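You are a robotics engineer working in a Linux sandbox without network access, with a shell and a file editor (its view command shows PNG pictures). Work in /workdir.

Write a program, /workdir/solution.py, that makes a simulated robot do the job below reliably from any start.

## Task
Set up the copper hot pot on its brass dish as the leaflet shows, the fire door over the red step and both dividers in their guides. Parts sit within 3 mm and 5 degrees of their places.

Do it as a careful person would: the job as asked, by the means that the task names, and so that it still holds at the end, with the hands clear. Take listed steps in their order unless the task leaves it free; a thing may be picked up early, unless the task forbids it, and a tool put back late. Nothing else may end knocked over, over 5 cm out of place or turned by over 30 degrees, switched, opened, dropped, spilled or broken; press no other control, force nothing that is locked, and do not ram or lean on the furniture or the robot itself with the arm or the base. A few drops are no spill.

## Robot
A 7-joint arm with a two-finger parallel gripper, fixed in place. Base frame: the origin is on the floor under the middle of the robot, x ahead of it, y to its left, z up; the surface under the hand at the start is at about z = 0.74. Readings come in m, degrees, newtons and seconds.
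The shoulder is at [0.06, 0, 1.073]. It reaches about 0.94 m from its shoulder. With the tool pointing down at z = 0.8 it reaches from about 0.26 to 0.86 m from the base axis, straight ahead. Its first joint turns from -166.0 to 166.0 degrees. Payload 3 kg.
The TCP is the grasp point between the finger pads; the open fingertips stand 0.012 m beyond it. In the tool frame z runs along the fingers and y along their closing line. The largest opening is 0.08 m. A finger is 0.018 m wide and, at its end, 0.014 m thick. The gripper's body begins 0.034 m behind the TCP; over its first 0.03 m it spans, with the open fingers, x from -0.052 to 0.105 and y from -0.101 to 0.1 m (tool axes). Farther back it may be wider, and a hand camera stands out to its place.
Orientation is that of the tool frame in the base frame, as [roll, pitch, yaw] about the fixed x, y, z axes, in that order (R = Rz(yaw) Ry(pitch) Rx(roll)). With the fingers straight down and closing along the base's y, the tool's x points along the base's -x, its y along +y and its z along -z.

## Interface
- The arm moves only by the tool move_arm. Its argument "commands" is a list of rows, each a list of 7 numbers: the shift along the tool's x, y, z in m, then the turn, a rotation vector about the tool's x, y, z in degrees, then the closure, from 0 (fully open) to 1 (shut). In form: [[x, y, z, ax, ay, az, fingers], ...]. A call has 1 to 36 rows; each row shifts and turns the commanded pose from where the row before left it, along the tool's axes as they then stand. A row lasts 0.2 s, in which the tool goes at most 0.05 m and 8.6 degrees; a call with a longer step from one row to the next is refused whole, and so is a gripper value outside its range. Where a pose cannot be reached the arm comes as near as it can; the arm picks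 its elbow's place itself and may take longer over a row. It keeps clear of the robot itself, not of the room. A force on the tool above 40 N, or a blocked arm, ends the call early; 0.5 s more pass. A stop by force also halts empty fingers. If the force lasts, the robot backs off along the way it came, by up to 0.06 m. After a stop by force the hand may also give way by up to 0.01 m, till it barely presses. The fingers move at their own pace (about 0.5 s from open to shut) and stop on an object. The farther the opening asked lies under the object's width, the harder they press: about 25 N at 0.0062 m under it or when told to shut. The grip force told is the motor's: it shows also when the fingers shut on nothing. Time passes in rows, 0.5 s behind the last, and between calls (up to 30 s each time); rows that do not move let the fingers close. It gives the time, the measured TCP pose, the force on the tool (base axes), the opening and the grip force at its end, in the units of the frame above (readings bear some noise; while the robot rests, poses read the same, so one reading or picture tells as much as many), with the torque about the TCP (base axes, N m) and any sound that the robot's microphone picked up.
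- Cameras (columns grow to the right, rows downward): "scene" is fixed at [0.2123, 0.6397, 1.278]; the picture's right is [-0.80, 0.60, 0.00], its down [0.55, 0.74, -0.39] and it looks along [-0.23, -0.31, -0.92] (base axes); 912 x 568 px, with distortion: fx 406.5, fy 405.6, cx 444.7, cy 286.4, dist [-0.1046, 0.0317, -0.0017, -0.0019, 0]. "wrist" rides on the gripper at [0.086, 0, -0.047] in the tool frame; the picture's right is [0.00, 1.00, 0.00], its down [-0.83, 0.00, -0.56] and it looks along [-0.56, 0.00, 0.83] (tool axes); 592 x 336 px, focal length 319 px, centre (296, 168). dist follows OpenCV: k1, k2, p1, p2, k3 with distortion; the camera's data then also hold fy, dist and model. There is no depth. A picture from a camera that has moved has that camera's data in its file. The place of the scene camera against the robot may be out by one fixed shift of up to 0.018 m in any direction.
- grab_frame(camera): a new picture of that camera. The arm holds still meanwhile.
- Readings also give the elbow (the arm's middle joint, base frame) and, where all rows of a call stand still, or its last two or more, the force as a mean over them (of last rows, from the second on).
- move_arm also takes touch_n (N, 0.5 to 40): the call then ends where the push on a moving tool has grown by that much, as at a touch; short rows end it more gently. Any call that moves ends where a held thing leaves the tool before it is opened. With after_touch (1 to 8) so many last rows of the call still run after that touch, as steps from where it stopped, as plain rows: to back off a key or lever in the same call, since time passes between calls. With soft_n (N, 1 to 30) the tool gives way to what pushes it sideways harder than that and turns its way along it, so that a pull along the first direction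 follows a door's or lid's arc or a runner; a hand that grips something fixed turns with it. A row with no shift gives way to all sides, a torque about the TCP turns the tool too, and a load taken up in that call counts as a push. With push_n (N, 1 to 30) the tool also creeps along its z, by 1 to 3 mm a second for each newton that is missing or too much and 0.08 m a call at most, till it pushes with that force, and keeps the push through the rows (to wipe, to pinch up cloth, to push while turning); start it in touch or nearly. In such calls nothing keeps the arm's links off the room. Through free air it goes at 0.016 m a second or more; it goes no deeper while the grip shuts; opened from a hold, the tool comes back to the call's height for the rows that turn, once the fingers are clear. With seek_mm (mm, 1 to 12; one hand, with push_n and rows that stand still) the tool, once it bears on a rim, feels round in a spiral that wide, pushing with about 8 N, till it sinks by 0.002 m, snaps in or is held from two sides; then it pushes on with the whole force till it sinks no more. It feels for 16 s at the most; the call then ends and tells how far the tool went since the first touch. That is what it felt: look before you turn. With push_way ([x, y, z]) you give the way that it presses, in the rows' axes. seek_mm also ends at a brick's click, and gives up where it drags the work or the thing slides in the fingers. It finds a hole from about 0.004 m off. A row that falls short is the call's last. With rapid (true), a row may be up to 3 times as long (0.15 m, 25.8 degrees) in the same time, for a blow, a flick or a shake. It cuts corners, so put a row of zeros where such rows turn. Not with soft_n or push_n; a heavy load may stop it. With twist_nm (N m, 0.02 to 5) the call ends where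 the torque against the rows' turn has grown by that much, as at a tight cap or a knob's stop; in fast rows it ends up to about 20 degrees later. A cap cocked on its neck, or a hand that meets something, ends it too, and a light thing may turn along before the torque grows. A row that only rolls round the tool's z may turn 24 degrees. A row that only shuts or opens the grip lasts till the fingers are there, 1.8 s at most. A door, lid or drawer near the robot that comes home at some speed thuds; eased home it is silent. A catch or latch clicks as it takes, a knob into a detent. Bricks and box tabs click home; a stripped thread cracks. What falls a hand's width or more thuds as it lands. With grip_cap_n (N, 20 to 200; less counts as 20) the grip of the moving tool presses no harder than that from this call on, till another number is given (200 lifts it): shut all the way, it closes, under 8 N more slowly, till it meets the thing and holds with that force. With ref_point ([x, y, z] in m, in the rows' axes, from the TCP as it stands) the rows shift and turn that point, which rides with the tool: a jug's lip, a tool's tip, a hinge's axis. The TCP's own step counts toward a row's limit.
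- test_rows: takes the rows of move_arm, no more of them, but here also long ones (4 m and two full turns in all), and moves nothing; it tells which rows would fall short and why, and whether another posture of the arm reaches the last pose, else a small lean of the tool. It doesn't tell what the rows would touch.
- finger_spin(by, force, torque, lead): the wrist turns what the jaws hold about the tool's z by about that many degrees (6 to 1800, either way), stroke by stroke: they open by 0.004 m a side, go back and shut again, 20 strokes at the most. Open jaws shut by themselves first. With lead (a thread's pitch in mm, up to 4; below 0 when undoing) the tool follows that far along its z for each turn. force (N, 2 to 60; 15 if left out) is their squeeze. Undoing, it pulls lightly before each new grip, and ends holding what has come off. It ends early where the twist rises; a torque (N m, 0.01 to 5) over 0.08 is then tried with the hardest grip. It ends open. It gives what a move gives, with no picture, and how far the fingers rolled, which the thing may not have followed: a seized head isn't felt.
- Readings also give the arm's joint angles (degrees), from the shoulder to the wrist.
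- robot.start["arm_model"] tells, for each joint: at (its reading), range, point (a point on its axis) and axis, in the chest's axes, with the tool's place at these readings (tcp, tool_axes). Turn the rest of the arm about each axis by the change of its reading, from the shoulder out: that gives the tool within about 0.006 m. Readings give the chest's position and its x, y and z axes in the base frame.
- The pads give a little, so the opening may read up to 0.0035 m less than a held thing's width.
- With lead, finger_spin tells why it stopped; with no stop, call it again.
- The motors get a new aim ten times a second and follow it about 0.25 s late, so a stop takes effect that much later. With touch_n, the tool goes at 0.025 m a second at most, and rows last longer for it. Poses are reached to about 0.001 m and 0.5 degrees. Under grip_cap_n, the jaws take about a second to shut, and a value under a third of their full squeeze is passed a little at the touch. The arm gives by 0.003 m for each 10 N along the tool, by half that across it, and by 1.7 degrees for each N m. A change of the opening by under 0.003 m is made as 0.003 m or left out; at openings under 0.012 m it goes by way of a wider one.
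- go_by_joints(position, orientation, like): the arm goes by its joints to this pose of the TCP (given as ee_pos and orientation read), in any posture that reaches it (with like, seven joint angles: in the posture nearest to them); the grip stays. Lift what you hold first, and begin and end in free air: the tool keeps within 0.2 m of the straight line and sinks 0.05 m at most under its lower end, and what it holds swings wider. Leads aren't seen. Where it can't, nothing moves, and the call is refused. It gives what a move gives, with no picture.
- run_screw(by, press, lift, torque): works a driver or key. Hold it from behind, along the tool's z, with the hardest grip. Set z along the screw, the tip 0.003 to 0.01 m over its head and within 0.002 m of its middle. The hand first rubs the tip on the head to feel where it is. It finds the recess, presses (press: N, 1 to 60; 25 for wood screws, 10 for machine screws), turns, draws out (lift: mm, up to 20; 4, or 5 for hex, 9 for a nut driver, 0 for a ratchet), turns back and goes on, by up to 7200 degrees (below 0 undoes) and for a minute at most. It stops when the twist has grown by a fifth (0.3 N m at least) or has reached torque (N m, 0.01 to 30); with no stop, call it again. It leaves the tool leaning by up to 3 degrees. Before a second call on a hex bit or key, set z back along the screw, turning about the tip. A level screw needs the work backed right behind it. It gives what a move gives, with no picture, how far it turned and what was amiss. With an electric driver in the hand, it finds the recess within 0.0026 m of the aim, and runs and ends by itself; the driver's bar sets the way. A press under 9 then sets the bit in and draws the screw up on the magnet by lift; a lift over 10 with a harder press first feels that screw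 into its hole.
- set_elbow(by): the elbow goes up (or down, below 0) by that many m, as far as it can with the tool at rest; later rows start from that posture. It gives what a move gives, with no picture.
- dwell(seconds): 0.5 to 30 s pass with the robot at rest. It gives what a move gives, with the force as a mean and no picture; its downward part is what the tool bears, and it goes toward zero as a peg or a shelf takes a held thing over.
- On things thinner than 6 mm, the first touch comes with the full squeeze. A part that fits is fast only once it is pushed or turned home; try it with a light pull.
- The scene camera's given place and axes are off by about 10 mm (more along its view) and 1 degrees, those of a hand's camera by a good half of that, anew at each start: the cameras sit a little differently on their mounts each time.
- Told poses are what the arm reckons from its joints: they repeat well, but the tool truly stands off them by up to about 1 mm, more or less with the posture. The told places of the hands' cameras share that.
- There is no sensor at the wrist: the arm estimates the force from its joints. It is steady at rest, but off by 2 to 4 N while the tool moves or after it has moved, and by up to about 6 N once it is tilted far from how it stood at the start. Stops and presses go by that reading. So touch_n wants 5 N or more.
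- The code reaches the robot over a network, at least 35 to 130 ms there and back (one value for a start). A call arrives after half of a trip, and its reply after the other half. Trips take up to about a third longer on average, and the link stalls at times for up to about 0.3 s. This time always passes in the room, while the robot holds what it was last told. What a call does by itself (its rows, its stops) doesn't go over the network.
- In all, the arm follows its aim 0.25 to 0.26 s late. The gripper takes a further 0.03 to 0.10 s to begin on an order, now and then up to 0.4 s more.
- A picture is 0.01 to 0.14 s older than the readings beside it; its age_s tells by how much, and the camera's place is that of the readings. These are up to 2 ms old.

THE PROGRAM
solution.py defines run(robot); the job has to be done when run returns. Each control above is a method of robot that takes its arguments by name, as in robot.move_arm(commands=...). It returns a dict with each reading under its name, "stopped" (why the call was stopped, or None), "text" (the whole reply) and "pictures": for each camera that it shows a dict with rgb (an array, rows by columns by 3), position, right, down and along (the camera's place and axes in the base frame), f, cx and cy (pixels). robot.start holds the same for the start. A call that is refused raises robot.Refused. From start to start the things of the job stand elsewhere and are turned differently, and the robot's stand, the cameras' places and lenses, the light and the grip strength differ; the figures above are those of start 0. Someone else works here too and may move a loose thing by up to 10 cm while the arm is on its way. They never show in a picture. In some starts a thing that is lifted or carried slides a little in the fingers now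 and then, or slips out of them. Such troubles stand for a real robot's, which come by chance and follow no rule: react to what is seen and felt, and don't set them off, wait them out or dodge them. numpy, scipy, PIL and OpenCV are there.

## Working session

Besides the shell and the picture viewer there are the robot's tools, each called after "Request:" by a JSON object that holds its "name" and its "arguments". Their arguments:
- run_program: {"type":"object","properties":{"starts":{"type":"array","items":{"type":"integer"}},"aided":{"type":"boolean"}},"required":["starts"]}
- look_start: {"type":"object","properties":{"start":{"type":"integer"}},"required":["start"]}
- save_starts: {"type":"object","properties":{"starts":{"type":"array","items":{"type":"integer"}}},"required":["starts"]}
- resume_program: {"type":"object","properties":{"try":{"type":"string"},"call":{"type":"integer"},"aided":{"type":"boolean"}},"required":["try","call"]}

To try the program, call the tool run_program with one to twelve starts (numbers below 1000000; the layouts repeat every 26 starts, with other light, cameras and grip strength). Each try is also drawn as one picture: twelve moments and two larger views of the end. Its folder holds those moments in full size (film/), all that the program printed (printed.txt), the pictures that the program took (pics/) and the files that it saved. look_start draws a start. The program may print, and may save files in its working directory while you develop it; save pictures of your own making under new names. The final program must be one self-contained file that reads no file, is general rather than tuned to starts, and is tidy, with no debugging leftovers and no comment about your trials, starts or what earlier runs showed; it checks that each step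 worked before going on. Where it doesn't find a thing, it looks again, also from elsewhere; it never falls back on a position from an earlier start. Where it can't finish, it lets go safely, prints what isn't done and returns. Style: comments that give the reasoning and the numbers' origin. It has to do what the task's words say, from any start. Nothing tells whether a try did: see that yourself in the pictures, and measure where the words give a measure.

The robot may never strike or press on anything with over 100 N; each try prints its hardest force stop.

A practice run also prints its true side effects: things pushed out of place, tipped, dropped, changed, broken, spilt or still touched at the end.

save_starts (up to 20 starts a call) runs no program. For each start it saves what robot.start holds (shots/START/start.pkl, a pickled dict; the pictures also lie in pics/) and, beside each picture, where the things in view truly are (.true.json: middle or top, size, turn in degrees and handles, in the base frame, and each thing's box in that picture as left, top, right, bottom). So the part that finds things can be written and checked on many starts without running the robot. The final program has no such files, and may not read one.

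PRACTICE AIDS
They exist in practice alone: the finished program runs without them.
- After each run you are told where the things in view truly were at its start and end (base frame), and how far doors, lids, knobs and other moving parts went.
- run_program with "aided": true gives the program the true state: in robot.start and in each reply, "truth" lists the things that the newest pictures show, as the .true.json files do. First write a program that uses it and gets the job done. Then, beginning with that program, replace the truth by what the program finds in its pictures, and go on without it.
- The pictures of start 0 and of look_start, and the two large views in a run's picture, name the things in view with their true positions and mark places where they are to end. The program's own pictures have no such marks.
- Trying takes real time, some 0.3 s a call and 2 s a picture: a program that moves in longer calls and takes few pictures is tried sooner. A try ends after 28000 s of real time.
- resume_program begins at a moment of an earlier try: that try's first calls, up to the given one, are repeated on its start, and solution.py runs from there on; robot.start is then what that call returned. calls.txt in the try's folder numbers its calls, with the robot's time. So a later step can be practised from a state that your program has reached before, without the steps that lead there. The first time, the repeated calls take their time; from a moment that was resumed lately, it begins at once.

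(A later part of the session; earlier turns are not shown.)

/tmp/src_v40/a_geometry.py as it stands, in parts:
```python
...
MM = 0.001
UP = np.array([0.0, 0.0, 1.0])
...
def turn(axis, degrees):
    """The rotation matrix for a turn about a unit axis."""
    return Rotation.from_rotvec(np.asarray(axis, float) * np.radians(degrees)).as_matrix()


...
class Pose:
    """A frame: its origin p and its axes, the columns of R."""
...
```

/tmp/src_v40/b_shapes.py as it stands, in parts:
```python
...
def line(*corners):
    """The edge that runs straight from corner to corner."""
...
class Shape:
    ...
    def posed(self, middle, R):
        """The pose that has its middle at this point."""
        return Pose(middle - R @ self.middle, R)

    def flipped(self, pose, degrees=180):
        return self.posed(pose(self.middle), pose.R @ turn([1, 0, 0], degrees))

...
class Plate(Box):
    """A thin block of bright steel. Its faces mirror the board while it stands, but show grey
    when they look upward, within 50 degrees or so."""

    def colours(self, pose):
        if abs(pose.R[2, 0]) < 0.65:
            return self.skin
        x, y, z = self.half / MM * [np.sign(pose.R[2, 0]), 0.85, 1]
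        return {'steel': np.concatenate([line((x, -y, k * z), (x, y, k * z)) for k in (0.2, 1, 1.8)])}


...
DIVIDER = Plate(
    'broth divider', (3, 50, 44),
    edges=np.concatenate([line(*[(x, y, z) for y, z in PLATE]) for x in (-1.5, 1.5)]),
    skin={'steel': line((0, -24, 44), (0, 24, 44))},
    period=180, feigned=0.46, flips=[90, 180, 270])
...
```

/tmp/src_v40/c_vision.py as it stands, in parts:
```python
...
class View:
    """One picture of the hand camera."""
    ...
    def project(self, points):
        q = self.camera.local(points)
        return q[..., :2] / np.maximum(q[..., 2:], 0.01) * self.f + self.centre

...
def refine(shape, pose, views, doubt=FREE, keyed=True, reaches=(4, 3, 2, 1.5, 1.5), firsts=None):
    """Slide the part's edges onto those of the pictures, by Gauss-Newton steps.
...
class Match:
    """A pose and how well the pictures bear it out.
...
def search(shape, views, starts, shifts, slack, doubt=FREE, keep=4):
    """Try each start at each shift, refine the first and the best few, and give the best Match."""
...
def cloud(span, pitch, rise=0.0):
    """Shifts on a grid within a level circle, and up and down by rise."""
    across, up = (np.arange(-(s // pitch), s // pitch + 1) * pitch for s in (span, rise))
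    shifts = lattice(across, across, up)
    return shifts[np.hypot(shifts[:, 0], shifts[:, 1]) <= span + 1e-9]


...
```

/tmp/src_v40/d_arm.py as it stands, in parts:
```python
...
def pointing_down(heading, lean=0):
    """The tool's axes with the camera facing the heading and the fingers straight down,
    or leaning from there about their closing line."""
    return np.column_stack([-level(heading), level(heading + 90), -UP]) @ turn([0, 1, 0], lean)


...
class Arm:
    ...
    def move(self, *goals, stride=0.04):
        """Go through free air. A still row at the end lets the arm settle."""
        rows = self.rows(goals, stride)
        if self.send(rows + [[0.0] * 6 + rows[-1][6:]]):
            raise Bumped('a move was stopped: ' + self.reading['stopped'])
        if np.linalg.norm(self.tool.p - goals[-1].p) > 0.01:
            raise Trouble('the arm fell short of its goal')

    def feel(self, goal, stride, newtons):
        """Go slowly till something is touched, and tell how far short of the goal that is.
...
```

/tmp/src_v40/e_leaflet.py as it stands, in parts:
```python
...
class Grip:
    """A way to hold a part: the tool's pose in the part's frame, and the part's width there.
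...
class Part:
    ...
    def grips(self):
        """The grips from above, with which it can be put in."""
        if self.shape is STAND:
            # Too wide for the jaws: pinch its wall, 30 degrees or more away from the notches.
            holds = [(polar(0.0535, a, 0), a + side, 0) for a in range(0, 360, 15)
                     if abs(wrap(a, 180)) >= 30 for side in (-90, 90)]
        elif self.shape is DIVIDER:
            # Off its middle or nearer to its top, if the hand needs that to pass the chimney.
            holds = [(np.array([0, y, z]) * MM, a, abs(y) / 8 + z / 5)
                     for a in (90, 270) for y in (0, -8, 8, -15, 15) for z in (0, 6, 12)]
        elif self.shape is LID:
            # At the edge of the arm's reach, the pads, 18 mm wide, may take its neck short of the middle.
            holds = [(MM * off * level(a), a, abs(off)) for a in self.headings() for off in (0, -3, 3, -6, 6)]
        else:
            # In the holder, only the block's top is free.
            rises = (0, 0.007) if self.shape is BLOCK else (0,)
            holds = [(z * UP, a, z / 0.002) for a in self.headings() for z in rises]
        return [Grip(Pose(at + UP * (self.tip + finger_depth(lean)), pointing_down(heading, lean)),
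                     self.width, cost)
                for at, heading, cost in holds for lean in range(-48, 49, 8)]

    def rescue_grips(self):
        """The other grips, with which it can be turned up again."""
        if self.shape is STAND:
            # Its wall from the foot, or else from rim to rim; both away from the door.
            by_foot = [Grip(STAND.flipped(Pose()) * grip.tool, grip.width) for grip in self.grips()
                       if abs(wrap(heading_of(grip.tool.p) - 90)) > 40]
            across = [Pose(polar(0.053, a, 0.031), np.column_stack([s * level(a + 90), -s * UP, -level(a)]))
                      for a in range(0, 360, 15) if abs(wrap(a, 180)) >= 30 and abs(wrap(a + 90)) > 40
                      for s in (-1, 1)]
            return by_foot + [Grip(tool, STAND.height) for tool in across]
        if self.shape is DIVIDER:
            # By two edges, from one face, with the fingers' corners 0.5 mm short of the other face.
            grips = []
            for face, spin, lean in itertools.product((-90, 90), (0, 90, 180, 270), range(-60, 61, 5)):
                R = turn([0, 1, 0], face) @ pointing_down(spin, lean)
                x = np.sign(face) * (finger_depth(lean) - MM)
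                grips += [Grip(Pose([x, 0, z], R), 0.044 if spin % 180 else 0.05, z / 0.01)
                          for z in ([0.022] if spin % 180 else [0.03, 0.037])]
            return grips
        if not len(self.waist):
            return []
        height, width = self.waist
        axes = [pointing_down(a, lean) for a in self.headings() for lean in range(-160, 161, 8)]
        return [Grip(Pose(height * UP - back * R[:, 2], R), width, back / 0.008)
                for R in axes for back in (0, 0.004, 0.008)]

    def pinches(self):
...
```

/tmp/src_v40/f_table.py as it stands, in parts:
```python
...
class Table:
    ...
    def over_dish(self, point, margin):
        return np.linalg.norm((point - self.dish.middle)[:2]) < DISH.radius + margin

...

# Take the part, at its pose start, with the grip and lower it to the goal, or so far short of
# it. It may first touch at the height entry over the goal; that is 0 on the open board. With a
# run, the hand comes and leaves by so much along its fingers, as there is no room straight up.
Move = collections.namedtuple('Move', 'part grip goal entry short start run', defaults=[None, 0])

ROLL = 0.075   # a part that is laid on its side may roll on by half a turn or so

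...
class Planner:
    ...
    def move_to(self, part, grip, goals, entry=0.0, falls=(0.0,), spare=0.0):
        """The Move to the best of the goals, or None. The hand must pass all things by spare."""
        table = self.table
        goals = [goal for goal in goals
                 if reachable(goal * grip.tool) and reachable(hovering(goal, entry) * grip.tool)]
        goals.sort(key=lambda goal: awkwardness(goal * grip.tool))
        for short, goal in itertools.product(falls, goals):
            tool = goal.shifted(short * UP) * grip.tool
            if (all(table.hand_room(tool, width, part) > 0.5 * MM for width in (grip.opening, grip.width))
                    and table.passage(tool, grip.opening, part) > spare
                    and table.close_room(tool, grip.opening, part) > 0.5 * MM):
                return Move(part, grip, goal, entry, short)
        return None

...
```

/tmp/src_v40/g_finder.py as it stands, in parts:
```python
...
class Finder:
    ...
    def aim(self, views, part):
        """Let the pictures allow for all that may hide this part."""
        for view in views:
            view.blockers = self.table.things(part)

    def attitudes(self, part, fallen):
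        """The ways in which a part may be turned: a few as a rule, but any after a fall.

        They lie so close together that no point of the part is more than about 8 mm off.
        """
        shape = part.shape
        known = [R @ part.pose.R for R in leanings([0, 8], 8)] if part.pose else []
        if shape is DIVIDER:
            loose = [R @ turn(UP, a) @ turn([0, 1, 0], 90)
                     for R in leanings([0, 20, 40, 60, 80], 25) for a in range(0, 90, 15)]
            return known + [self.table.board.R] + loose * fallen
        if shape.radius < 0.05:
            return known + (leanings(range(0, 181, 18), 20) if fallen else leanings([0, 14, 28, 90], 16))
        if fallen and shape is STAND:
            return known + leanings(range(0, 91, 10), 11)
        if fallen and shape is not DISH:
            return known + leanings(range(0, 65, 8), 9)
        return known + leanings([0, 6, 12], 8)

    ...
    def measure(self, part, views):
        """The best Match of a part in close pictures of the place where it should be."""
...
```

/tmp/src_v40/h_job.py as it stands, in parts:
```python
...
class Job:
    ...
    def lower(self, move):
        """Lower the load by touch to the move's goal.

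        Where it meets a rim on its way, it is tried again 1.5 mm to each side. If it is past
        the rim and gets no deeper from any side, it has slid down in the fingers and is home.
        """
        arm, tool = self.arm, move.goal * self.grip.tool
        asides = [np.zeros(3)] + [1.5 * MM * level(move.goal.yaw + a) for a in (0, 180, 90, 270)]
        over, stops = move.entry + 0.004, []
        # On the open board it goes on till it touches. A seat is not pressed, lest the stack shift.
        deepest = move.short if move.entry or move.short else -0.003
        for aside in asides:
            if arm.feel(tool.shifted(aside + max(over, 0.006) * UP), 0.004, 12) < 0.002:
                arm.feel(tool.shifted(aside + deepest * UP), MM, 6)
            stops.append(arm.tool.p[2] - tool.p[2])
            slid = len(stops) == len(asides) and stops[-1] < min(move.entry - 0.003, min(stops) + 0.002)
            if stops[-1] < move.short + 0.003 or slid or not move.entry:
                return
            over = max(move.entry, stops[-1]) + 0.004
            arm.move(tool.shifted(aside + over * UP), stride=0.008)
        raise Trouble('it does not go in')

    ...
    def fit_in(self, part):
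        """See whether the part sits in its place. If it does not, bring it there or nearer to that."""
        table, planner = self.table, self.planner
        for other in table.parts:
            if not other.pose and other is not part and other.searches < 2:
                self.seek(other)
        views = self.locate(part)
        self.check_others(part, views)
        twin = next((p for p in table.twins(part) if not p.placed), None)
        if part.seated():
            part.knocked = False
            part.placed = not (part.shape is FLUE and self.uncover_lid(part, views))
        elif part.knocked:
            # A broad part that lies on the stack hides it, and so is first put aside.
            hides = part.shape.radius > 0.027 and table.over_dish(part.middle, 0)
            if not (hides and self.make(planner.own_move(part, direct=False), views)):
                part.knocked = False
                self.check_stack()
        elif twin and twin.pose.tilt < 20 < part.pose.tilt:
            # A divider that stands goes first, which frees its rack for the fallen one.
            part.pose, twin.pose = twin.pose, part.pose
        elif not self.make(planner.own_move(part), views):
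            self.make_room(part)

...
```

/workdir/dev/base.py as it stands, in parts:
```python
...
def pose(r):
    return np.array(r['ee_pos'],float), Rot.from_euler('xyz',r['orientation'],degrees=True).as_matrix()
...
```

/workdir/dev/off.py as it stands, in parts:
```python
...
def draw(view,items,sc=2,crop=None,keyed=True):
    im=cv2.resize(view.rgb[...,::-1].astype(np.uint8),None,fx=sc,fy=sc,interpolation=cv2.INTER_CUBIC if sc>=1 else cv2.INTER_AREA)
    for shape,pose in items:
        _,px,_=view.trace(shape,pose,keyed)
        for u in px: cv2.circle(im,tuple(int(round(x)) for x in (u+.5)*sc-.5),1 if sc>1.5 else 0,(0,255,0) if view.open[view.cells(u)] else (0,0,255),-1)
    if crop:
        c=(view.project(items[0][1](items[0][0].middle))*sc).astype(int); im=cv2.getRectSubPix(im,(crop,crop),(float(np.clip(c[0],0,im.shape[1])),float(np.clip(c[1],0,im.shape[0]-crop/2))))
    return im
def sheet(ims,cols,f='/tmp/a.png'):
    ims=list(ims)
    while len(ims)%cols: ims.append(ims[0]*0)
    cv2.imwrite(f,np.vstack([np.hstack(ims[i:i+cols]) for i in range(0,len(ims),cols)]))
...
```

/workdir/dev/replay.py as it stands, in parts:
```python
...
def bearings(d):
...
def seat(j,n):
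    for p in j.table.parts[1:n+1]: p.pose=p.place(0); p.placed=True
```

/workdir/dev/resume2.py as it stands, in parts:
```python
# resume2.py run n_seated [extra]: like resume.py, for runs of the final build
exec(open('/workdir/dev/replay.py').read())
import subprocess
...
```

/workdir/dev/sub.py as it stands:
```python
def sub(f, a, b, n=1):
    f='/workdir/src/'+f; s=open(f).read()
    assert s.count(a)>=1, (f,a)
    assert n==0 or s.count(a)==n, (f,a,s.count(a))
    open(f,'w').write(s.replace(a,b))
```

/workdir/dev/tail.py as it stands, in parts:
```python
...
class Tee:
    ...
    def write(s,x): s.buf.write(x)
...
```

```bash
cd /workdir; cat src/c_vision.py
```

```text
# ---------------------------------------------------------------- pictures

# The hand camera in the tool frame, from the robot's data sheet.
CAMERA = Pose([0.086, 0, -0.047], np.column_stack(
    [[0, 1, 0], unit(np.array([-0.827, 0, -0.563])), unit(np.array([-0.563, 0, 0.827]))]))
DIRECTIONS = 8   # into so many the directions of edges are sorted
CHANCE = 0.3     # what an edge scores, out of 1, where the picture tells nothing
TINT = 0.4       # the weight of a point's colour against a point's edge: metal mirrors its neighbours


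def step(x, low, high):
    """Runs from 0 at low to 1 at high."""
    return np.clip((x - low) / (high - low), 0, 1)


def slopes(image):
    return [cv2.Sobel(image, cv2.CV_32F, *d, scale=0.125) for d in ((1, 0), (0, 1))]


class Optics:
    """What all pictures of the hand camera share: its slip on the mount, and the light."""

    def __init__(self):
        self.slip = Pose()
        self.wood = None   # the board's redness, yellowness and brightness in this light


class View:
    """One picture of the hand camera."""

    def __init__(self, picture, opening, optics):
        axes = np.column_stack([picture[k] for k in ('right', 'down', 'along')])
        self.told = Pose(picture['position'], Rotation.from_matrix(axes).as_matrix())
        self.tool = self.told * CAMERA.inverse()
        self.optics, self.opening = optics, opening
        self.f, self.centre = picture['f'], np.array([picture['cx'], picture['cy']]) - 0.5
        self.rgb = np.asarray(picture['rgb'], np.float32)
        self.open = self.beside_fingers()
        self.maps = {}
        self.blockers = []   # the shapes and poses of all that may stand in the way

    @property
    def camera(self):
        return self.told * self.optics.slip

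    def lab(self):
        """The picture in Lab, scaled as if the board's green were 120 of 255 in any light,
        but not so far that the grain rises over 1 unit a pixel."""
        lab = cv2.GaussianBlur(cv2.cvtColor(self.rgb / 255, cv2.COLOR_RGB2Lab), (0, 0), 0.6)
        grain = np.sqrt(np.median(sum((g * g).sum(axis=2) for g in slopes(lab))))
        return lab * np.float32(min(120 / np.exp(self.optics.wood[2]), 1 / max(grain, 0.1)))

    def project(self, points):
        q = self.camera.local(points)
        return q[..., :2] / np.maximum(q[..., 2:], 0.01) * self.f + self.centre

    def beside_fingers(self):
        """The pixels that the fingers leave free, less a margin."""
        free = np.ones(self.rgb.shape[:2], np.uint8)
        gap = self.opening / 2
        finger = np.concatenate([lattice([-0.01, 0.01], [gap - 0.001, gap + 0.016], [0.0135]),
                                 lattice([-0.012, 0.012], [gap - 0.001, gap + 0.027], [-0.02])])
        for side in (-1, 1):
            outline = self.project(self.tool(finger * [1, side, 1])).astype(np.int32)
            cv2.fillConvexPoly(free, cv2.convexHull(outline), 0)
        return cv2.erode(free, np.ones((7, 7)), borderValue=0) > 0

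    def cells(self, pixels):
        """Row and column of pixels; those outside the picture land on its closed border."""
        rows, columns = self.open.shape
        return (np.clip(pixels[..., 1] + 0.5, 0, rows - 1).astype(int),
                np.clip(pixels[..., 0] + 0.5, 0, columns - 1).astype(int))

    def tints(self):
        """Redness, yellowness and brightness as logarithms, so that light only shifts them."""
        r, g, b = np.log(cv2.blur(self.rgb, (3, 3)) + 4).transpose(2, 0, 1)
        return r - g, g - b, g

    def wood_tint(self):
        """The commonest tint among those that bamboo has under ordinary light, and how common."""
        red, yellow, bright = self.tints()
        counts, reds, yellows = np.histogram2d(red.ravel(), yellow.ravel(), (26, 40),
                                               ((0.05, 0.31), (0.19, 0.59)))
        counts = cv2.GaussianBlur(counts, (0, 0), 2)
        i, j = np.unravel_index(counts.argmax(), counts.shape)
        tint = reds[i] + 0.005, yellows[j] + 0.005
        alike = np.argsort(np.hypot(red - tint[0], (yellow - tint[1]) / 2).ravel())[:5000]
        return counts.max(), (*tint, np.median(bright.ravel()[alike]))

    def colour(self, name):
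        """How well each pixel shows a colour, from -1 to 1.

        Tints count from the board's, which takes out the light's cast. The bounds lie between
        the tints that the parts' materials have in this camera's pictures.
        """
        if name not in self.maps:
            red, yellow, bright = self.tints()
            red, yellow = red - self.optics.wood[0], yellow - self.optics.wood[1]
            wood = (np.abs(red) < 0.05) & (np.abs(yellow) < 0.1)
            # The arm's shadow darkens close pictures, so the board's brightness is taken anew.
            bright = bright - (np.median(bright[wood]) if wood.mean() > 0.03 else self.optics.wood[2])
            grey = step(red, 0.0, -0.08) * step(yellow, -0.08, -0.2)
            copper = step(red, 0.08, 0.2) * step(yellow, -0.2, -0.08)
            for key, fit in {
                    'pink': step(red, -0.06, 0.04) * step(red, 0.65, 0.5) * step(yellow, -0.2, -0.35),
                    'red': step(red, 0.3, 0.5) * step(yellow, -0.05, -0.2),
                    'brass': step(red, 0.3, 0.18) * step(yellow - red, 0.08, 0.2) * step(red, -0.2, -0.1),
                    'black': step(bright, -0.3, -0.55) * np.maximum(grey, step(bright, -1.0, -1.4)),
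                    'dark': step(bright, -0.1, -0.45),
                    'steel': grey * step(bright, -0.7, -0.3),
                    'copper': copper, 'not copper': 1 - copper}.items():
                self.maps[key] = np.where(self.open, 2 * fit - 1, 0).astype(np.float32)
        return self.maps[name]

    def edge_map(self, slack):
        """For each direction, how surely an edge runs within slack pixels, less the chance."""
        if slack not in self.maps:
            gx, gy = slopes(self.lab)
            xx, xy, yy = (gx * gx).sum(2), (gx * gy).sum(2), (gy * gy).sum(2)
            layers = []
            for a in np.arange(DIRECTIONS) * np.pi / DIRECTIONS:
                c, s = np.float32(np.cos(a)), np.float32(np.sin(a))
                across = c * c * xx + 2 * c * s * xy + s * s * yy
                # The grain is under 1 Lab unit a pixel, faint true edges are about 3.
                sure = np.maximum(3 * across - 2 * (xx + yy), 0) / (xx + yy + 5)
                sure = cv2.dilate(sure, cv2.getStructuringElement(cv2.MORPH_ELLIPSE, (slack | 1,) * 2))
                sure = cv2.GaussianBlur(sure, (0, 0), 0.3 + slack / 3)
                layers.append(np.where(self.open, sure - CHANCE, 0))
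            self.maps[slack] = np.array(layers, np.float32)
        return self.maps[slack]

    def in_sight(self, shape, pose, edge):
        """The rows of an edge that neither the part itself nor a blocker hides."""
        eye = self.camera.p
        edge = edge[~shape.hides(edge[:, 0], pose.local(eye))]
        middle = pose(shape.middle)
        for other, place in self.blockers:
            aside = np.cross(place(other.middle) - eye, unit(middle - eye))
            if len(edge) and np.linalg.norm(aside) < other.span + shape.span:
                edge = edge[~other.hides(place.local(pose(edge[:, 0])), place.local(eye))]
        return edge

    def trace(self, shape, pose, keyed):
        """The part's edges in sight: their points, their pixels and their normals there."""
        edge = [shape.edges, shape.limbs(pose.local(self.camera.p))]
        if keyed and shape.keys is not None:
            edge.append(shape.keys)
        edge = self.in_sight(shape, pose, np.concatenate(edge))
        pixels = self.project(pose(edge[:, 0]))
        along = unit(self.project(pose(edge[:, 0] + MM * edge[:, 1])) - pixels)
        return edge[:, 0], pixels, along[:, ::-1] * [1, -1]

    def patches(self, shape, pose, keyed):
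        """For each colour, the points (base frame) of the part in sight that should show it."""
        for name, edge in [*shape.colours(pose).items(), *(shape.key_skin.items() if keyed else ())]:
            yield name, pose(self.in_sight(shape, pose, edge)[:, 0])

    def scores(self, shape, pose, shifts, slack, keyed=False):
        """How well the picture shows the part at the pose, for each of many shifts."""
        camera = self.camera
        shifts, centre = (shifts @ camera.R).astype(np.float32), self.centre.astype(np.float32)

        def cells(points):
            q = camera.local(points).astype(np.float32)[:, None] + shifts
            return self.cells(q[..., :2] * (self.f / np.maximum(q[..., 2:], 0.01)) + centre)

        points, _, normals = self.trace(shape, pose, keyed)
        layer = np.round(np.arctan2(normals[:, 1], normals[:, 0]) / np.pi * DIRECTIONS).astype(int)
        size = self.f / max(camera.local(pose(shape.middle))[2], 0.05)
        every = 2 if len(shifts) > 1 else 1
        total = self.edge_map(int(np.clip(round(slack * size), 1, 9)))[
            (layer[::every, None] % DIRECTIONS, *cells(pose(points[::every])))].sum(axis=0)
        for name, patch in self.patches(shape, pose, keyed):
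            total += TINT * self.colour(name)[cells(patch[::every])].sum(axis=0)
        return total * every

    def scan(self, shape, R, middles):
        """Rough scores for the part, turned by R, with its middle at each of many far-flung points."""
        seen = self.open[self.cells(self.project(middles))]
        centre = middles[seen if seen.any() else ~seen].mean(axis=0)
        self.blockers = []
        return self.scores(shape, shape.posed(centre, R), middles - centre, 0.006)

    def nearest_edges(self, pixels, normals, reach):
        """How far along its normal each pixel is from an edge, and how clear that edge is."""
        offsets = np.arange(-reach - 1, reach + 1.01, 0.5)
        where = (pixels[:, None] + normals[:, None] * offsets[:, None]).astype(np.float32)
        run = cv2.remap(self.lab, where[..., 0], where[..., 1], cv2.INTER_CUBIC,
                        borderMode=cv2.BORDER_REPLICATE)
        slope = np.linalg.norm(run[:, 2:] - run[:, :-2], axis=2)
        before, here, after = slope[:, :-2], slope[:, 1:-1], slope[:, 2:]
        clear = np.where((here >= before) & (here > after), here ** 2 / (here ** 2 + 6), 0)
        offsets = offsets[2:-2] + 0.25 * (before - after) / np.minimum(before - 2 * here + after, -1e-6)
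        best = (clear * np.exp(-np.minimum((offsets / reach) ** 2, 9))).argmax(axis=1)
        rows = np.arange(len(pixels))
        clear = clear[rows, best] * self.open[self.cells(pixels)]
        return np.where(clear > 0, offsets[rows, best], 0), clear


# ---------------------------------------------------------------- fitting parts to pictures

FREE = (0.02, 0.02, 0.02, 20, 20, 20)   # how far a pose may be off: x, y, z in m, turns in degrees
NEAR = (0.003, 0.003, 0.003, 3, 3, 3)
LEVEL = (0.02, 0.02, 0.02, 1, 1, 1)
FLAT = (0.02, 0.02, 1e-5, 1e-3, 1e-3, 20)


def refine(shape, pose, views, doubt=FREE, keyed=True, reaches=(4, 3, 2, 1.5, 1.5), firsts=None):
    """Slide the part's edges onto those of the pictures, by Gauss-Newton steps.

    doubt holds the pose near its start, and reaches tell how many pixels away each step looks
    for edges. With firsts, the poses that fit each view by itself, the camera's slip on its
    mount is solved for as well; the data sheet gives 10 mm and 1 degree for that.
    """
    unknowns = 12 if firsts else 6
    spread = np.array([*doubt, 0.01, 0.01, 0.01, 1, 1, 1])[:unknowns]
    spread = spread * np.tile([1, 1, 1, *np.radians([1, 1, 1])], 2)[:unknowns]
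    moved = np.zeros(unknowns)
    for i, reach in enumerate(reaches):
        normal, right = np.diag(spread ** -2), -moved / spread ** 2
        pivot = pose(shape.middle)
        for k, view in enumerate(views):
            points, pixels, normals = view.trace(shape, firsts[k] if firsts and i == 0 else pose, keyed)
            if len(points) == 0:
                continue
            offsets, clear = view.nearest_edges(pixels, normals, reach)
            # Edges far off their fellows are another thing's: Cauchy weights. Neighbouring
            # points share their errors, so each counts as good to 1.5 pixels only.
            weights = clear / (1 + (offsets / (reach / 3)) ** 2) / 1.5 ** 2
            camera, world = view.camera, pose(points)
            offsets = offsets + ((pixels - view.project(world)) * normals).sum(axis=1)
            q = camera.local(world)
            depth = np.maximum(q[:, 2:], 0.01)
            pull = np.hstack([normals, -(normals * q[:, :2] / depth).sum(1, keepdims=True)]) * view.f / depth
            push = pull @ camera.R.T
            rows = np.hstack([push, np.cross(world - pivot, push), -pull, -np.cross(q, pull)])[:, :unknowns]
            normal += rows.T @ (rows * weights[:, None])
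            right += rows.T @ (offsets * weights)
        change = np.linalg.solve(normal, right)
        moved += change
        pose = pose.turned(Rotation.from_rotvec(change[3:6]).as_matrix(), pivot).shifted(change[:3])
        if firsts:
            views[0].optics.slip *= Pose(change[6:9], Rotation.from_rotvec(change[9:]).as_matrix())
    return pose


class Match:
    """A pose and how well the pictures bear it out.

    score ranks the poses of one part. edges and colour, from 0 to 1, are the shares of the
    part's edges and skin that are found. count is the number of its edge points that are in
    the pictures, and seen their share. The fewer edges a match has, the better its colours
    must agree for it to be believable.
    """

    def __init__(self, shape, pose, views, keyed=True):
        self.pose, hits, tints, total = pose, [np.empty(0)], [np.empty(0)], 1
        for view in views:
            _, pixels, normals = view.trace(shape, pose, keyed)
            if len(pixels):
                offsets, clear = view.nearest_edges(pixels, normals, 1.5)
                hits.append((clear * np.exp(-(offsets / 1.0) ** 2))[view.open[view.cells(pixels)]])
                total += len(pixels)
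            for name, patch in view.patches(shape, pose, keyed):
                cells = view.cells(view.project(patch))
                tints.append(view.colour(name)[cells][view.open[cells]])
        hits, tints = np.concatenate(hits), np.concatenate(tints)
        self.score = (hits - CHANCE).sum() + TINT * tints.sum()
        self.edges = hits.sum() / max(len(hits), 1)
        self.colour = 0.5 + tints.sum() / max(2 * len(tints), 1)
        self.count, self.seen = len(hits), len(hits) / total
        self.believable = (self.edges > shape.feigned and self.colour > max(0.3, 1.4 - 2 * self.edges)
                           and self.seen > 0.15 and len(tints) >= 8)


def best_yaw(shape, pose, views):
    """Turn the part about its own axis to where its keys show best."""
    poses = [pose * upright((0, 0, 0), a) for a in np.arange(-shape.period / 2, shape.period / 2, 2.0)]
    return max(poses, key=lambda p: sum(v.scores(shape, p, np.zeros((1, 3)), 2 * MM, True)[0] for v in views))


def best_shift(shape, pose, views, shifts, slack):
    scores = sum(view.scores(shape, pose, shifts, slack) for view in views)
    return scores.max(), pose.shifted(shifts[scores.argmax()])


def search(shape, views, starts, shifts, slack, doubt=FREE, keep=4):
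    """Try each start at each shift, refine the first and the best few, and give the best Match."""
    tried = [best_shift(shape, start, views, shifts, slack) for start in starts]
    tried[1:] = sorted(tried[1:], key=lambda t: -t[0])
    # A rim has two edges close together, and refining may catch the wrong one of them.
    # So a second search on a fine grid looks for a better hold nearby.
    fine = lattice(*[np.arange(-4, 5) * 0.8 * MM if d > MM else [0] for d in doubt[:3]])
    poses = []
    for _, pose in tried[:keep]:
        poses.append(refine(shape, pose, views, doubt, keyed=False))
        _, pose = best_shift(shape, pose, views, fine, 0.8 * MM)
        poses.append(refine(shape, pose, views, doubt, keyed=False, reaches=(2, 2, 1.5, 1.5)))
    return max((Match(shape, pose, views, keyed=False) for pose in poses), key=lambda m: m.score)


def peaks(points, values, apart, count):
    """The indices of the points with the highest values that lie at least so far apart."""
    values, found = values.copy(), []
    while len(found) < count and values.max(initial=-np.inf) > -np.inf:
        found.append(values.argmax())
        values[np.linalg.norm(points - points[found[-1]], axis=1) < apart] = -np.inf
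    return found


def spots(shape, views, places):
    """For each place, how much more of the part's colour is there than round about."""
    colour, size = next(iter(shape.skin)), max(shape.radius, shape.height / 2)
    inner, outer = ([r * size * level(a) for r in radii for a in range(0, 360, 30)]
                    for radii in ((0.35, 0.7), (1.9,)))
    total, count = np.zeros(len(places)), np.full(len(places), 0.5)
    for view in views:
        here, around = (view.colour(colour)[view.cells(view.project(places[:, None] + ring))].mean(axis=1)
                        for ring in (inner, outer))
        seen = view.open[view.cells(view.project(places))]
        total += (here - 0.7 * around) * seen
        count += seen
    return total / count


def cloud(span, pitch, rise=0.0):
    """Shifts on a grid within a level circle, and up and down by rise."""
    across, up = (np.arange(-(s // pitch), s // pitch + 1) * pitch for s in (span, rise))
    shifts = lattice(across, across, up)
    return shifts[np.hypot(shifts[:, 0], shifts[:, 1]) <= span + 1e-9]


def leanings(tilts, apart):
    """The rotations that tilt by these angles toward all sides, about so many degrees apart."""
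    sides = {tilt: max(round(360 * np.sin(np.radians(tilt)) / apart), 1) for tilt in tilts}
    return [turn(level(a), tilt) for tilt in tilts for a in np.arange(sides[tilt]) * 360 / sides[tilt]]
```

```bash
cd /workdir; cat dev/off.py; cat > /tmp/t44.py <<'E'
exec(open('/workdir/dev/replay.py').read())
j,P=bearings('040_start1044'); seat(j,5); T=j.table
print([(p.name,p.pose and p.middle) for p in T.parts[6:]])
d=T.parts[6]; d.pose=None
c=np.array([.702,.222,.777]); d.last=c
ims=[]
for k in range(44,68):
    v=View(P[k],.08,j.optics); px=v.project(c)
    if 0<px[0]<592 and 0<px[1]<336:
        im=cv2.copyMakeBorder(P[k]['rgb'][...,::-1],60,60,60,60,0)[int(px[1]):int(px[1])+120,int(px[0]):int(px[0])+120]
        im=cv2.resize(im,(300,300),interpolation=cv2.INTER_CUBIC); cv2.putText(im,str(k),(3,14),0,.5,(0,0,255)); ims.append(im)
sheet(ims,5,'/tmp/a.png')
E
python3 /tmp/t44.py
```

```text
import pickle,sys,time,glob,os
os.environ['OMP_NUM_THREADS']='1';os.environ['OPENBLAS_NUM_THREADS']='1'
for f in sorted(glob.glob('/workdir/src/[a-z]_*.py')): exec(compile(open(f).read(),f,'exec'))
cv2.setNumThreads(1)
np.set_printoptions(precision=1,suppress=True,linewidth=200)
SH={s.name:s for s in (DISH,HOLDER,BLOCK,BURNER,STAND,POT,DIVIDER,LID,FLUE,CAP)}
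class Fake:
    start=dict(ee_pos=[.4,.4,1],orientation=[180,0,180],grip_width=.08)
def load(d):
    L=pickle.load(open(d+'/log.pkl','rb'))
    if len(L[-1]['wood'])==2:
        w=max(View(l['pic'],l['w'],Optics()).wood_tint() for l in L if l['name']=='calibrate')[1]
        for l in L: l['wood']=w
    return L
def job_at(l,poses=True):
    j=Job(Fake()); j.optics.slip=Pose(*l['slip']); j.optics.wood=l['wood']; j.table.board=Pose(*l['board']); j.parts=j.table.parts; j.dish=j.table.dish
    for p,(n,pose,placed) in zip(j.parts,l['parts']):
        if pose is not None and (poses or p is j.dish): p.pose=Pose(*pose); p.placed=placed
    j.table.racks=[j.table.board*r for r in RACKS]
    if l["load"]: j.load=next(p for p in j.parts if p.name==l['load'][0] and not p.pose); j.grip=Grip(Pose(*l["load"][1:]).inverse(),0.04)
    return j
def view_of(j,l):
    v=View(l['pic'],l['w'],j.optics); v.blockers=[(p.shape,p.pose) for p in j.parts if p.placed]; return v
def truth(ls,name,near):
    c=[t for l in ls for t in l['truth'] if t['name']==name]
    return min(c,key=lambda t:np.linalg.norm(np.array(t['centre'])-near)) if c else None
def draw(view,items,sc=2,crop=None,keyed=True):
    im=cv2.resize(view.rgb[...,::-1].astype(np.uint8),None,fx=sc,fy=sc,interpolation=cv2.INTER_CUBIC if sc>=1 else cv2.INTER_AREA)
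    for shape,pose in items:
        _,px,_=view.trace(shape,pose,keyed)
        for u in px: cv2.circle(im,tuple(int(round(x)) for x in (u+.5)*sc-.5),1 if sc>1.5 else 0,(0,255,0) if view.open[view.cells(u)] else (0,0,255),-1)
    if crop:
        c=(view.project(items[0][1](items[0][0].middle))*sc).astype(int); im=cv2.getRectSubPix(im,(crop,crop),(float(np.clip(c[0],0,im.shape[1])),float(np.clip(c[1],0,im.shape[0]-crop/2))))
    return im
def sheet(ims,cols,f='/tmp/a.png'):
    ims=list(ims)
    while len(ims)%cols: ims.append(ims[0]*0)
    cv2.imwrite(f,np.vstack([np.hstack(ims[i:i+cols]) for i in range(0,len(ims),cols)]))
RUNS=sorted(glob.glob('/workdir/runs/01[12]_start*'))
[('broth divider', array([0.7, 0.1, 0.8])), ('broth divider', array([0.6, 0.2, 0.8])), ('ring lid', array([0.8, 0.2, 0.8])), ('flue pipe', array([0.6, 0.2, 0.8])), ('damper cap', array([0.5, 0.2, 0.8]))]
```

View /tmp/a.png

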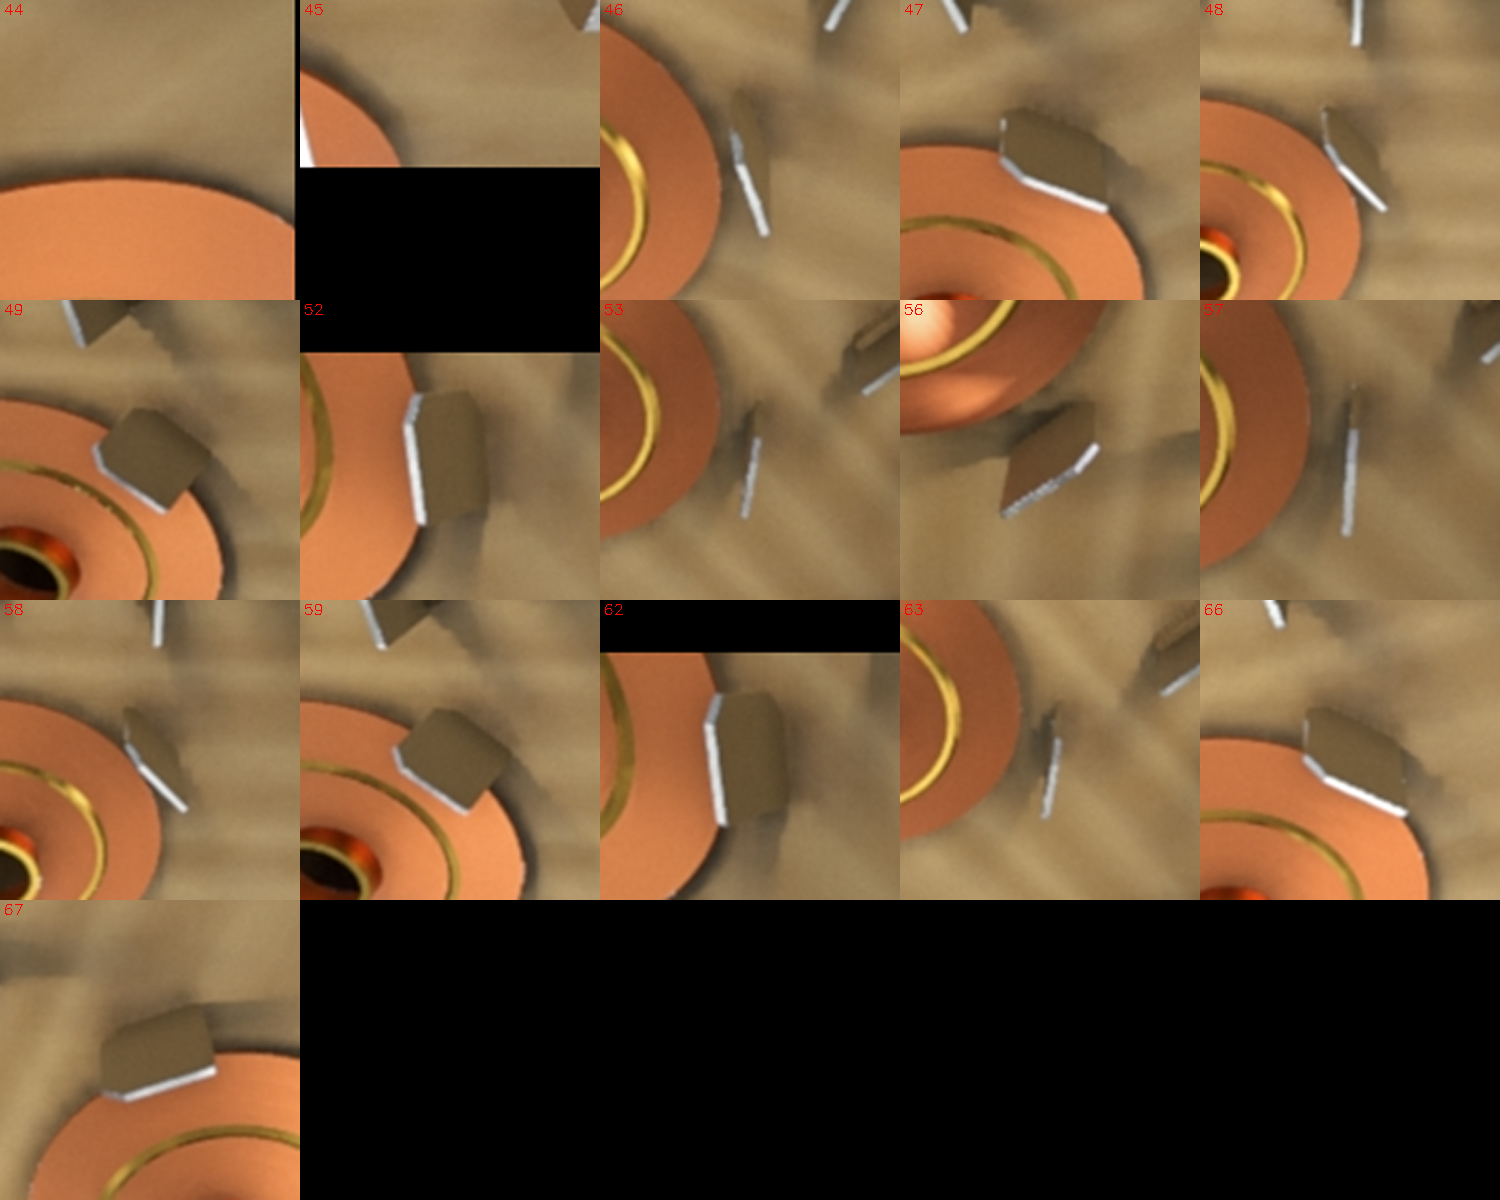

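```bash
cd /workdir; cat > /tmp/e1.py <<'E'
exec(open('/workdir/dev/sub.py').read())
sub('b_shapes.py','''    """A thin block of bright steel. Its faces mirror the board while it stands, but show grey
    when they look upward, within 50 degrees or so."""

    def colours(self, pose):
        if abs(pose.R[2, 0]) < 0.65:
            return self.skin
        x, y, z = self.half / MM * [np.sign(pose.R[2, 0]), 0.85, 1]
        return {'steel': np.concatenate([line((x, -y, k * z), (x, y, k * z)) for k in (0.2, 1, 1.8)])}
''','''    """A thin block of bright steel. It shows grey where it looks upward, within 50 degrees or so:
    on a face while it lies, on its upper edge while it stands. The rest mirrors the board."""

    def colours(self, pose):
        up = pose.R[2]
        x, y, z = self.half / MM * np.where(up < 0, -1, 1)
        if abs(up[0]) > 0.65:
            strips = [[(x, -0.85 * y, k * z), (x, 0.85 * y, k * z)] for k in (-0.8, 0, 0.8)]
        elif abs(up[1]) > abs(up[2]):
            strips = [[(0, y, -0.9 * z), (0, y, 0.9 * z)]]
        else:
            strips = [[(0, -0.96 * y, z), (0, 0.96 * y, z)]]
        return {'steel': np.concatenate([line(*strip) for strip in strips + self.middle / MM])}
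''')
sub('g_finder.py','''            return known + [self.table.board.R] + loose * fallen
''','''            # Thin as it is, it may also come to stand on an edge.
            loose += [turn(UP, a) @ turn([1, 0, 0], flip) for a in range(0, 180, 12) for flip in (0, 90)]
            return known + [self.table.board.R] + loose * fallen
''')
sub('e_leaflet.py','''                          for z in ([0.022] if spin % 180 else [0.03, 0.037])]
            return grips
''','''                          for z in ([0.022] if spin % 180 else [0.03, 0.037])]
            # While it stands or leans, also over its upper edge, whichever that is, and 15 mm deep.
            for flip, heading in itertools.product((0, 90, 180, 270), repeat=2):
                across, high = (0.044, 0.05) if flip % 180 else (0.05, 0.044)
                at = DIVIDER.middle + UP * (high / 2 - 0.003)
                grips += [Grip(DIVIDER.flipped(Pose(), flip) * Pose(at, pointing_down(heading, lean)),
                               self.width if heading % 180 else across, 3) for lean in range(-24, 25, 8)]
            return grips
''')
sub('e_leaflet.py','''            # Off its middle or nearer to its top, if the hand needs that to pass the chimney.
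            holds = [(np.array([0, y, z]) * MM, a, abs(y) / 8 + z / 5)
''','''            # Off its middle, if the hand needs that to pass the chimney. A hold nearer to its top
            # leaves it little way to slide, and so costs more than as much of a fall in the guides.
            holds = [(np.array([0, y, z]) * MM, a, abs(y) / 8 + z / 2)
''')
sub('f_table.py','''# Take the part, at its pose start, with the grip and lower it to the goal, or so far short of
# it. It may first touch at the height entry over the goal; that is 0 on the open board. With a
# run, the hand comes and leaves by so much along its fingers, as there is no room straight up.
Move = collections.namedtuple('Move', 'part grip goal entry short start run', defaults=[None, 0])
''','''# Take the part, at its pose start, with the grip and lower it to the goal, or so far short of
# it. It may first touch at the height entry over the goal; that is 0 on the open board. From the
# height guided on, it finds its seat by itself. With a run, the hand comes and leaves by so much
# along its fingers, as there is no room straight up.
Move = collections.namedtuple('Move', 'part grip goal entry short guided start run', defaults=[None, 0])
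''')
sub('f_table.py','return Move(part, grip, goal, entry, short)','return Move(part, grip, goal, entry, short, max(falls))')
sub('h_job.py','''        Where it meets a rim on its way, it is tried again 1.5 mm to each side. If it is past
        the rim and gets no deeper from any side, it has slid down in the fingers and is home.
        """''','''        Where it meets a rim on its way, it is tried again 1.5 mm to each side, and at last
        where it got deepest. If that is past the rim, it has slid down in the fingers and is home.
        """''')
sub('h_job.py','''        for aside in asides:
            if arm.feel(''','''        for last in [False] * len(asides) + [True]:
            aside = asides[np.argmin(stops) if last else len(stops)]
            if arm.feel(''')
sub('h_job.py','''            slid = len(stops) == len(asides) and stops[-1] < min(move.entry - 0.003, min(stops) + 0.002)
            if stops[-1] < move.short + 0.003 or slid or not move.entry:
''','''            slid = last and stops[-1] < move.entry - 0.003
            if stops[-1] < move.guided + 0.003 or slid or not move.entry:
''')
sub('h_job.py','''        elif twin and twin.pose.tilt < 20 < part.pose.tilt:
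            # A divider that stands goes first, which frees its rack for the fallen one.
''','''        elif twin and twin.pose.tilt < 20 < part.pose.tilt and not table.over_dish(part.middle, 0):
            # A divider that stands goes first, which frees its rack for one that lies on the board.
''')
E
python3 /tmp/e1.py; grep -n "\.skin" src/*.py; cat >> dev/tdiv.py <<'E'
E
python3 - <<'E'
s=open('/workdir/dev/tdiv.py').read()
s=s.replace("ims=[]\n","""for ids in (46,48,56,58,62,66):
    j,P=bearings('040_start1044'); seat(j,5); d=j.table.parts[6]
    j.table.parts[7].pose=j.table.racks[1]; d.pose=None
    C.append(('1044:%d'%ids,j,d,[View(P[k],.08,j.optics) for k in (ids,ids+1)],np.array((.702,.222,.777)),ids!=62,90))
for ids,far in ((41,True),(53,True),(55,False),(57,False)):
    j,P=bearings('040_start1045'); seat(j,5); d=j.table.parts[6]
    j.table.parts[7].pose=j.table.racks[1]; d.pose=None
    C.append(('1045:%d'%ids,j,d,[View(P[k],.08,j.optics) for k in (ids,ids+1)],np.array((.259,.664,.842)),far,0))
ims=[]
""",1)
open('/workdir/dev/tdiv.py','w').write(s)
E
bash dev/tdiv.sh
```

```text
src/b_shapes.py:51:        self.edges, self.skin, self.flips = edges, skin or {}, flips
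src/b_shapes.py:78:        return self.skin
src/c_vision.py:314:    colour, size = next(iter(shape.skin)), max(shape.radius, shape.height / 2)
019165:55    far  err [ 0.4 -0.5  0. ] tilt 89/90 slope 1 w66 e0.79 c1.00 True 4s
019165:57    near err [ 0.7  0.1 -1.1] tilt 90/90 slope 0 w125 e0.82 c1.00 True 4s
019165:62    near err [ 0.4  0.1 -0.9] tilt 90/90 slope 0 w127 e0.83 c1.00 True 4s
027206:50    far  err [-0.9 -1.4 -1.2] tilt 107/108 slope 17 w41 e0.68 c1.00 True 5s
027206:52    near err [-0.8 -0.2 -1.5] tilt 107/108 slope 17 w103 e0.67 c1.00 True 4s
027206:67    near err [-1.  -0.2 -1.9] tilt 108/108 slope 18 w103 e0.66 c1.00 True 4s
027206:70    far  err [ 1.   2.1 -8.8] tilt 108/110 slope 18 w25 e0.60 c1.00 True 26s
027206:75    near err [-0.4 -0.6 -2.4] tilt 112/112 slope 22 w93 e0.61 c1.00 True 4s
027206:78    near err [-1.1 -1.  -1.4] tilt 90/90 slope 0 w118 e0.76 c1.00 True 3s
027208:46    far  err [-0.8  0.1  0.1] tilt 89/90 slope 1 w72 e0.85 c0.95 True 6s
027208:48    near err [-0.5  0.2 -0.8] tilt 90/90 slope 0 w112 e0.83 c0.93 True 4s
027208:52    near err [-0.6  0.3 -1. ] tilt 90/90 slope 0 w115 e0.82 c0.92 True 5s
029211:42    far  err [-0.5  0.1  0.6] tilt 90/90 slope 1 w73 e0.82 c1.00 True 5s
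029211:44    near err [-0.3  0.4 -0.5] tilt 90/90 slope 0 w119 e0.78 c1.00 True 4s
1043:106     near err [ 0.3  1.  -1.2] tilt 115/0 slope 25 w46 e0.57 c0.66 True 4s
1043:108     far  err [-0.   1.2 -0.9] tilt 113/0 slope 23 w16 e0.62 c0.68 True 27s
1043:56      far  err [-0.4  0.5  1.4] tilt 60/0 slope 30 w48 e0.79 c1.00 True 5s
1043:60      far  err [97.1  0.7  1. ] tilt 1/0 slope 90 w26 e0.70 c1.00 True 2s
1043:62      near err [0.  0.2 1. ] tilt 60/0 slope 30 w82 e0.65 c1.00 True 4s
1043:69      near err [0.1 0.2 1.1] tilt 60/0 slope 30 w83 e0.69 c1.00 True 4s
1043:72      near err [-0.5  0.4  0.2] tilt 64/0 slope 26 w83 e0.66 c1.00 True 4s
1043:75      far  err [ 0.1  0.8 -0.2] tilt 115/0 slope 25 w16 e0.63 c0.67 True 28s
1043:80      near err [ 0.5  0.9 -1.4] tilt 115/0 slope 25 w54 e0.62 c0.68 True 4s
1043:82      far  err [ 0.7  0.8 -1.1] tilt 115/0 slope 25 w15 e0.58 c0.54 True 28s
1043:87      near err [13.  -7.2 -2.5] tilt 42/0 slope 59 w27 e0.45 c0.50 False 4s
1044:46      far  err [-61.9 -67.4  -2.9] tilt 4/90 slope 86 w15 e0.59 c1.00 True 33s
1044:48      far  err [9.1 1.3 2.9] tilt 88/90 slope 67 w31 e0.66 c0.82 True 19s
1044:56      far  err [-0.   0.7 -0.4] tilt 89/90 slope 89 w29 e0.65 c1.00 True 7s
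1044:58      far  err [9.6 1.6 1.7] tilt 87/90 slope 69 w33 e0.68 c0.82 True 14s
1044:62      near err [10.7 -4.4  6.4] tilt 29/90 slope 61 w63 e0.55 c0.87 True 4s
1044:66      far  err [-57.9 -68.4  -5.4] tilt 89/90 slope 78 w41 e0.79 c1.00 True 1s
1045:41      far  err [-3.5  1.2 -0.6] tilt 138/0 slope 49 w24 e0.69 c0.65 True 45s
1045:53      far  err [-7.2 -2.8 -0.3] tilt 148/0 slope 58 w11 e0.51 c0.79 True 41s
1045:55      near err [-10.1 -13.2 -10.9] tilt 96/0 slope 89 w49 e0.59 c0.92 True 6s
1045:57      near err [ -5.6 -17.6   5.2] tilt 146/0 slope 61 w19 e0.47 c1.00 False 6s
```

```bash
cd /workdir; sed -i "s/^    j.table.parts\[7\].pose=j.table.racks\[1\]; d.pose=None\n    C.append(('1044//" dev/tdiv.py; python3 - <<'E'
s=open('/workdir/dev/tdiv.py').read()
s=s.replace("    j.table.parts[7].pose=j.table.racks[1]; d.pose=None\n    C.append(('1044","    d.pose=None\n    C.append(('1044")
s=s.replace("for ids in (46,48,56,58,62,66):","for ids in (46,48,56,52,62,66):").replace("ids!=62","ids not in (52,62)")
open('/workdir/dev/tdiv.py','w').write(s)
E
cat > /tmp/t44.py <<'E'
exec(open('/workdir/dev/replay.py').read())
j,P=bearings('040_start1044'); seat(j,5); T=j.table
d=T.parts[6]; d.pose=None
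c=np.array([.702,.222,.777]); d.last=c
V=lambda ks:[View(P[k],.08,j.optics) for k in ks]
vs=V((46,47,48,49,52,53,56,57,62,63,66,67)); j.finder.aim(vs,d)
st=[DIVIDER.posed(c,turn(UP,a)@turn([1,0,0],f)) for a in range(0,180,12) for f in (90,270)]
m=search(DIVIDER,vs,st,cloud(.004,.001,.002),.002); print(m.pose(DIVIDER.middle)*1000,m.score,m.edges,m.colour,np.degrees(np.arccos(m.pose.R[2,0]))); true=m.pose
ims=[]
for ks in ((52,53),(62,63),(48,49)):
    vs=V(ks); j.finder.aim(vs,d); t=Match(DIVIDER,refine(DIVIDER,true,vs),vs)
    d.pose=DIVIDER.posed(c+[.004,-.003,.002],turn([0,1,0],90)); m=j.finder.measure(d,vs); d.pose=None
    print(ks,'true %.0f e%.2f c%.2f n%d'%(t.score,t.edges,t.colour,t.count),'found %.0f e%.2f c%.2f n%d'%(m.score,m.edges,m.colour,m.count),(m.pose(DIVIDER.middle)-c)*1000,np.degrees(np.arccos(m.pose.R[2,0])))
    for p in (t.pose,m.pose): ims+=[draw(v,[(DIVIDER,p)],3,330) for v in vs]
sheet(ims,4)
E
python3 /tmp/t44.py
```

```text
[702.3 223.1 777.2] 377.8517359442129 0.589982185695968 0.9299010603855817 90.123576373065
(52, 53) true 55 e0.56 c0.92 n181 found 60 e0.54 c0.80 n214 [-1.2  3.9  3.7] 93.68730051244334
(62, 63) true 53 e0.54 c0.96 n182 found 63 e0.55 c0.87 n214 [10.7 -4.4  6.4] 119.47816157346371
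(48, 49) true 80 e0.68 c0.83 n191 found 81 e0.69 c0.83 n191 [0.1 1.3 0.5] 90.82284463281096
```

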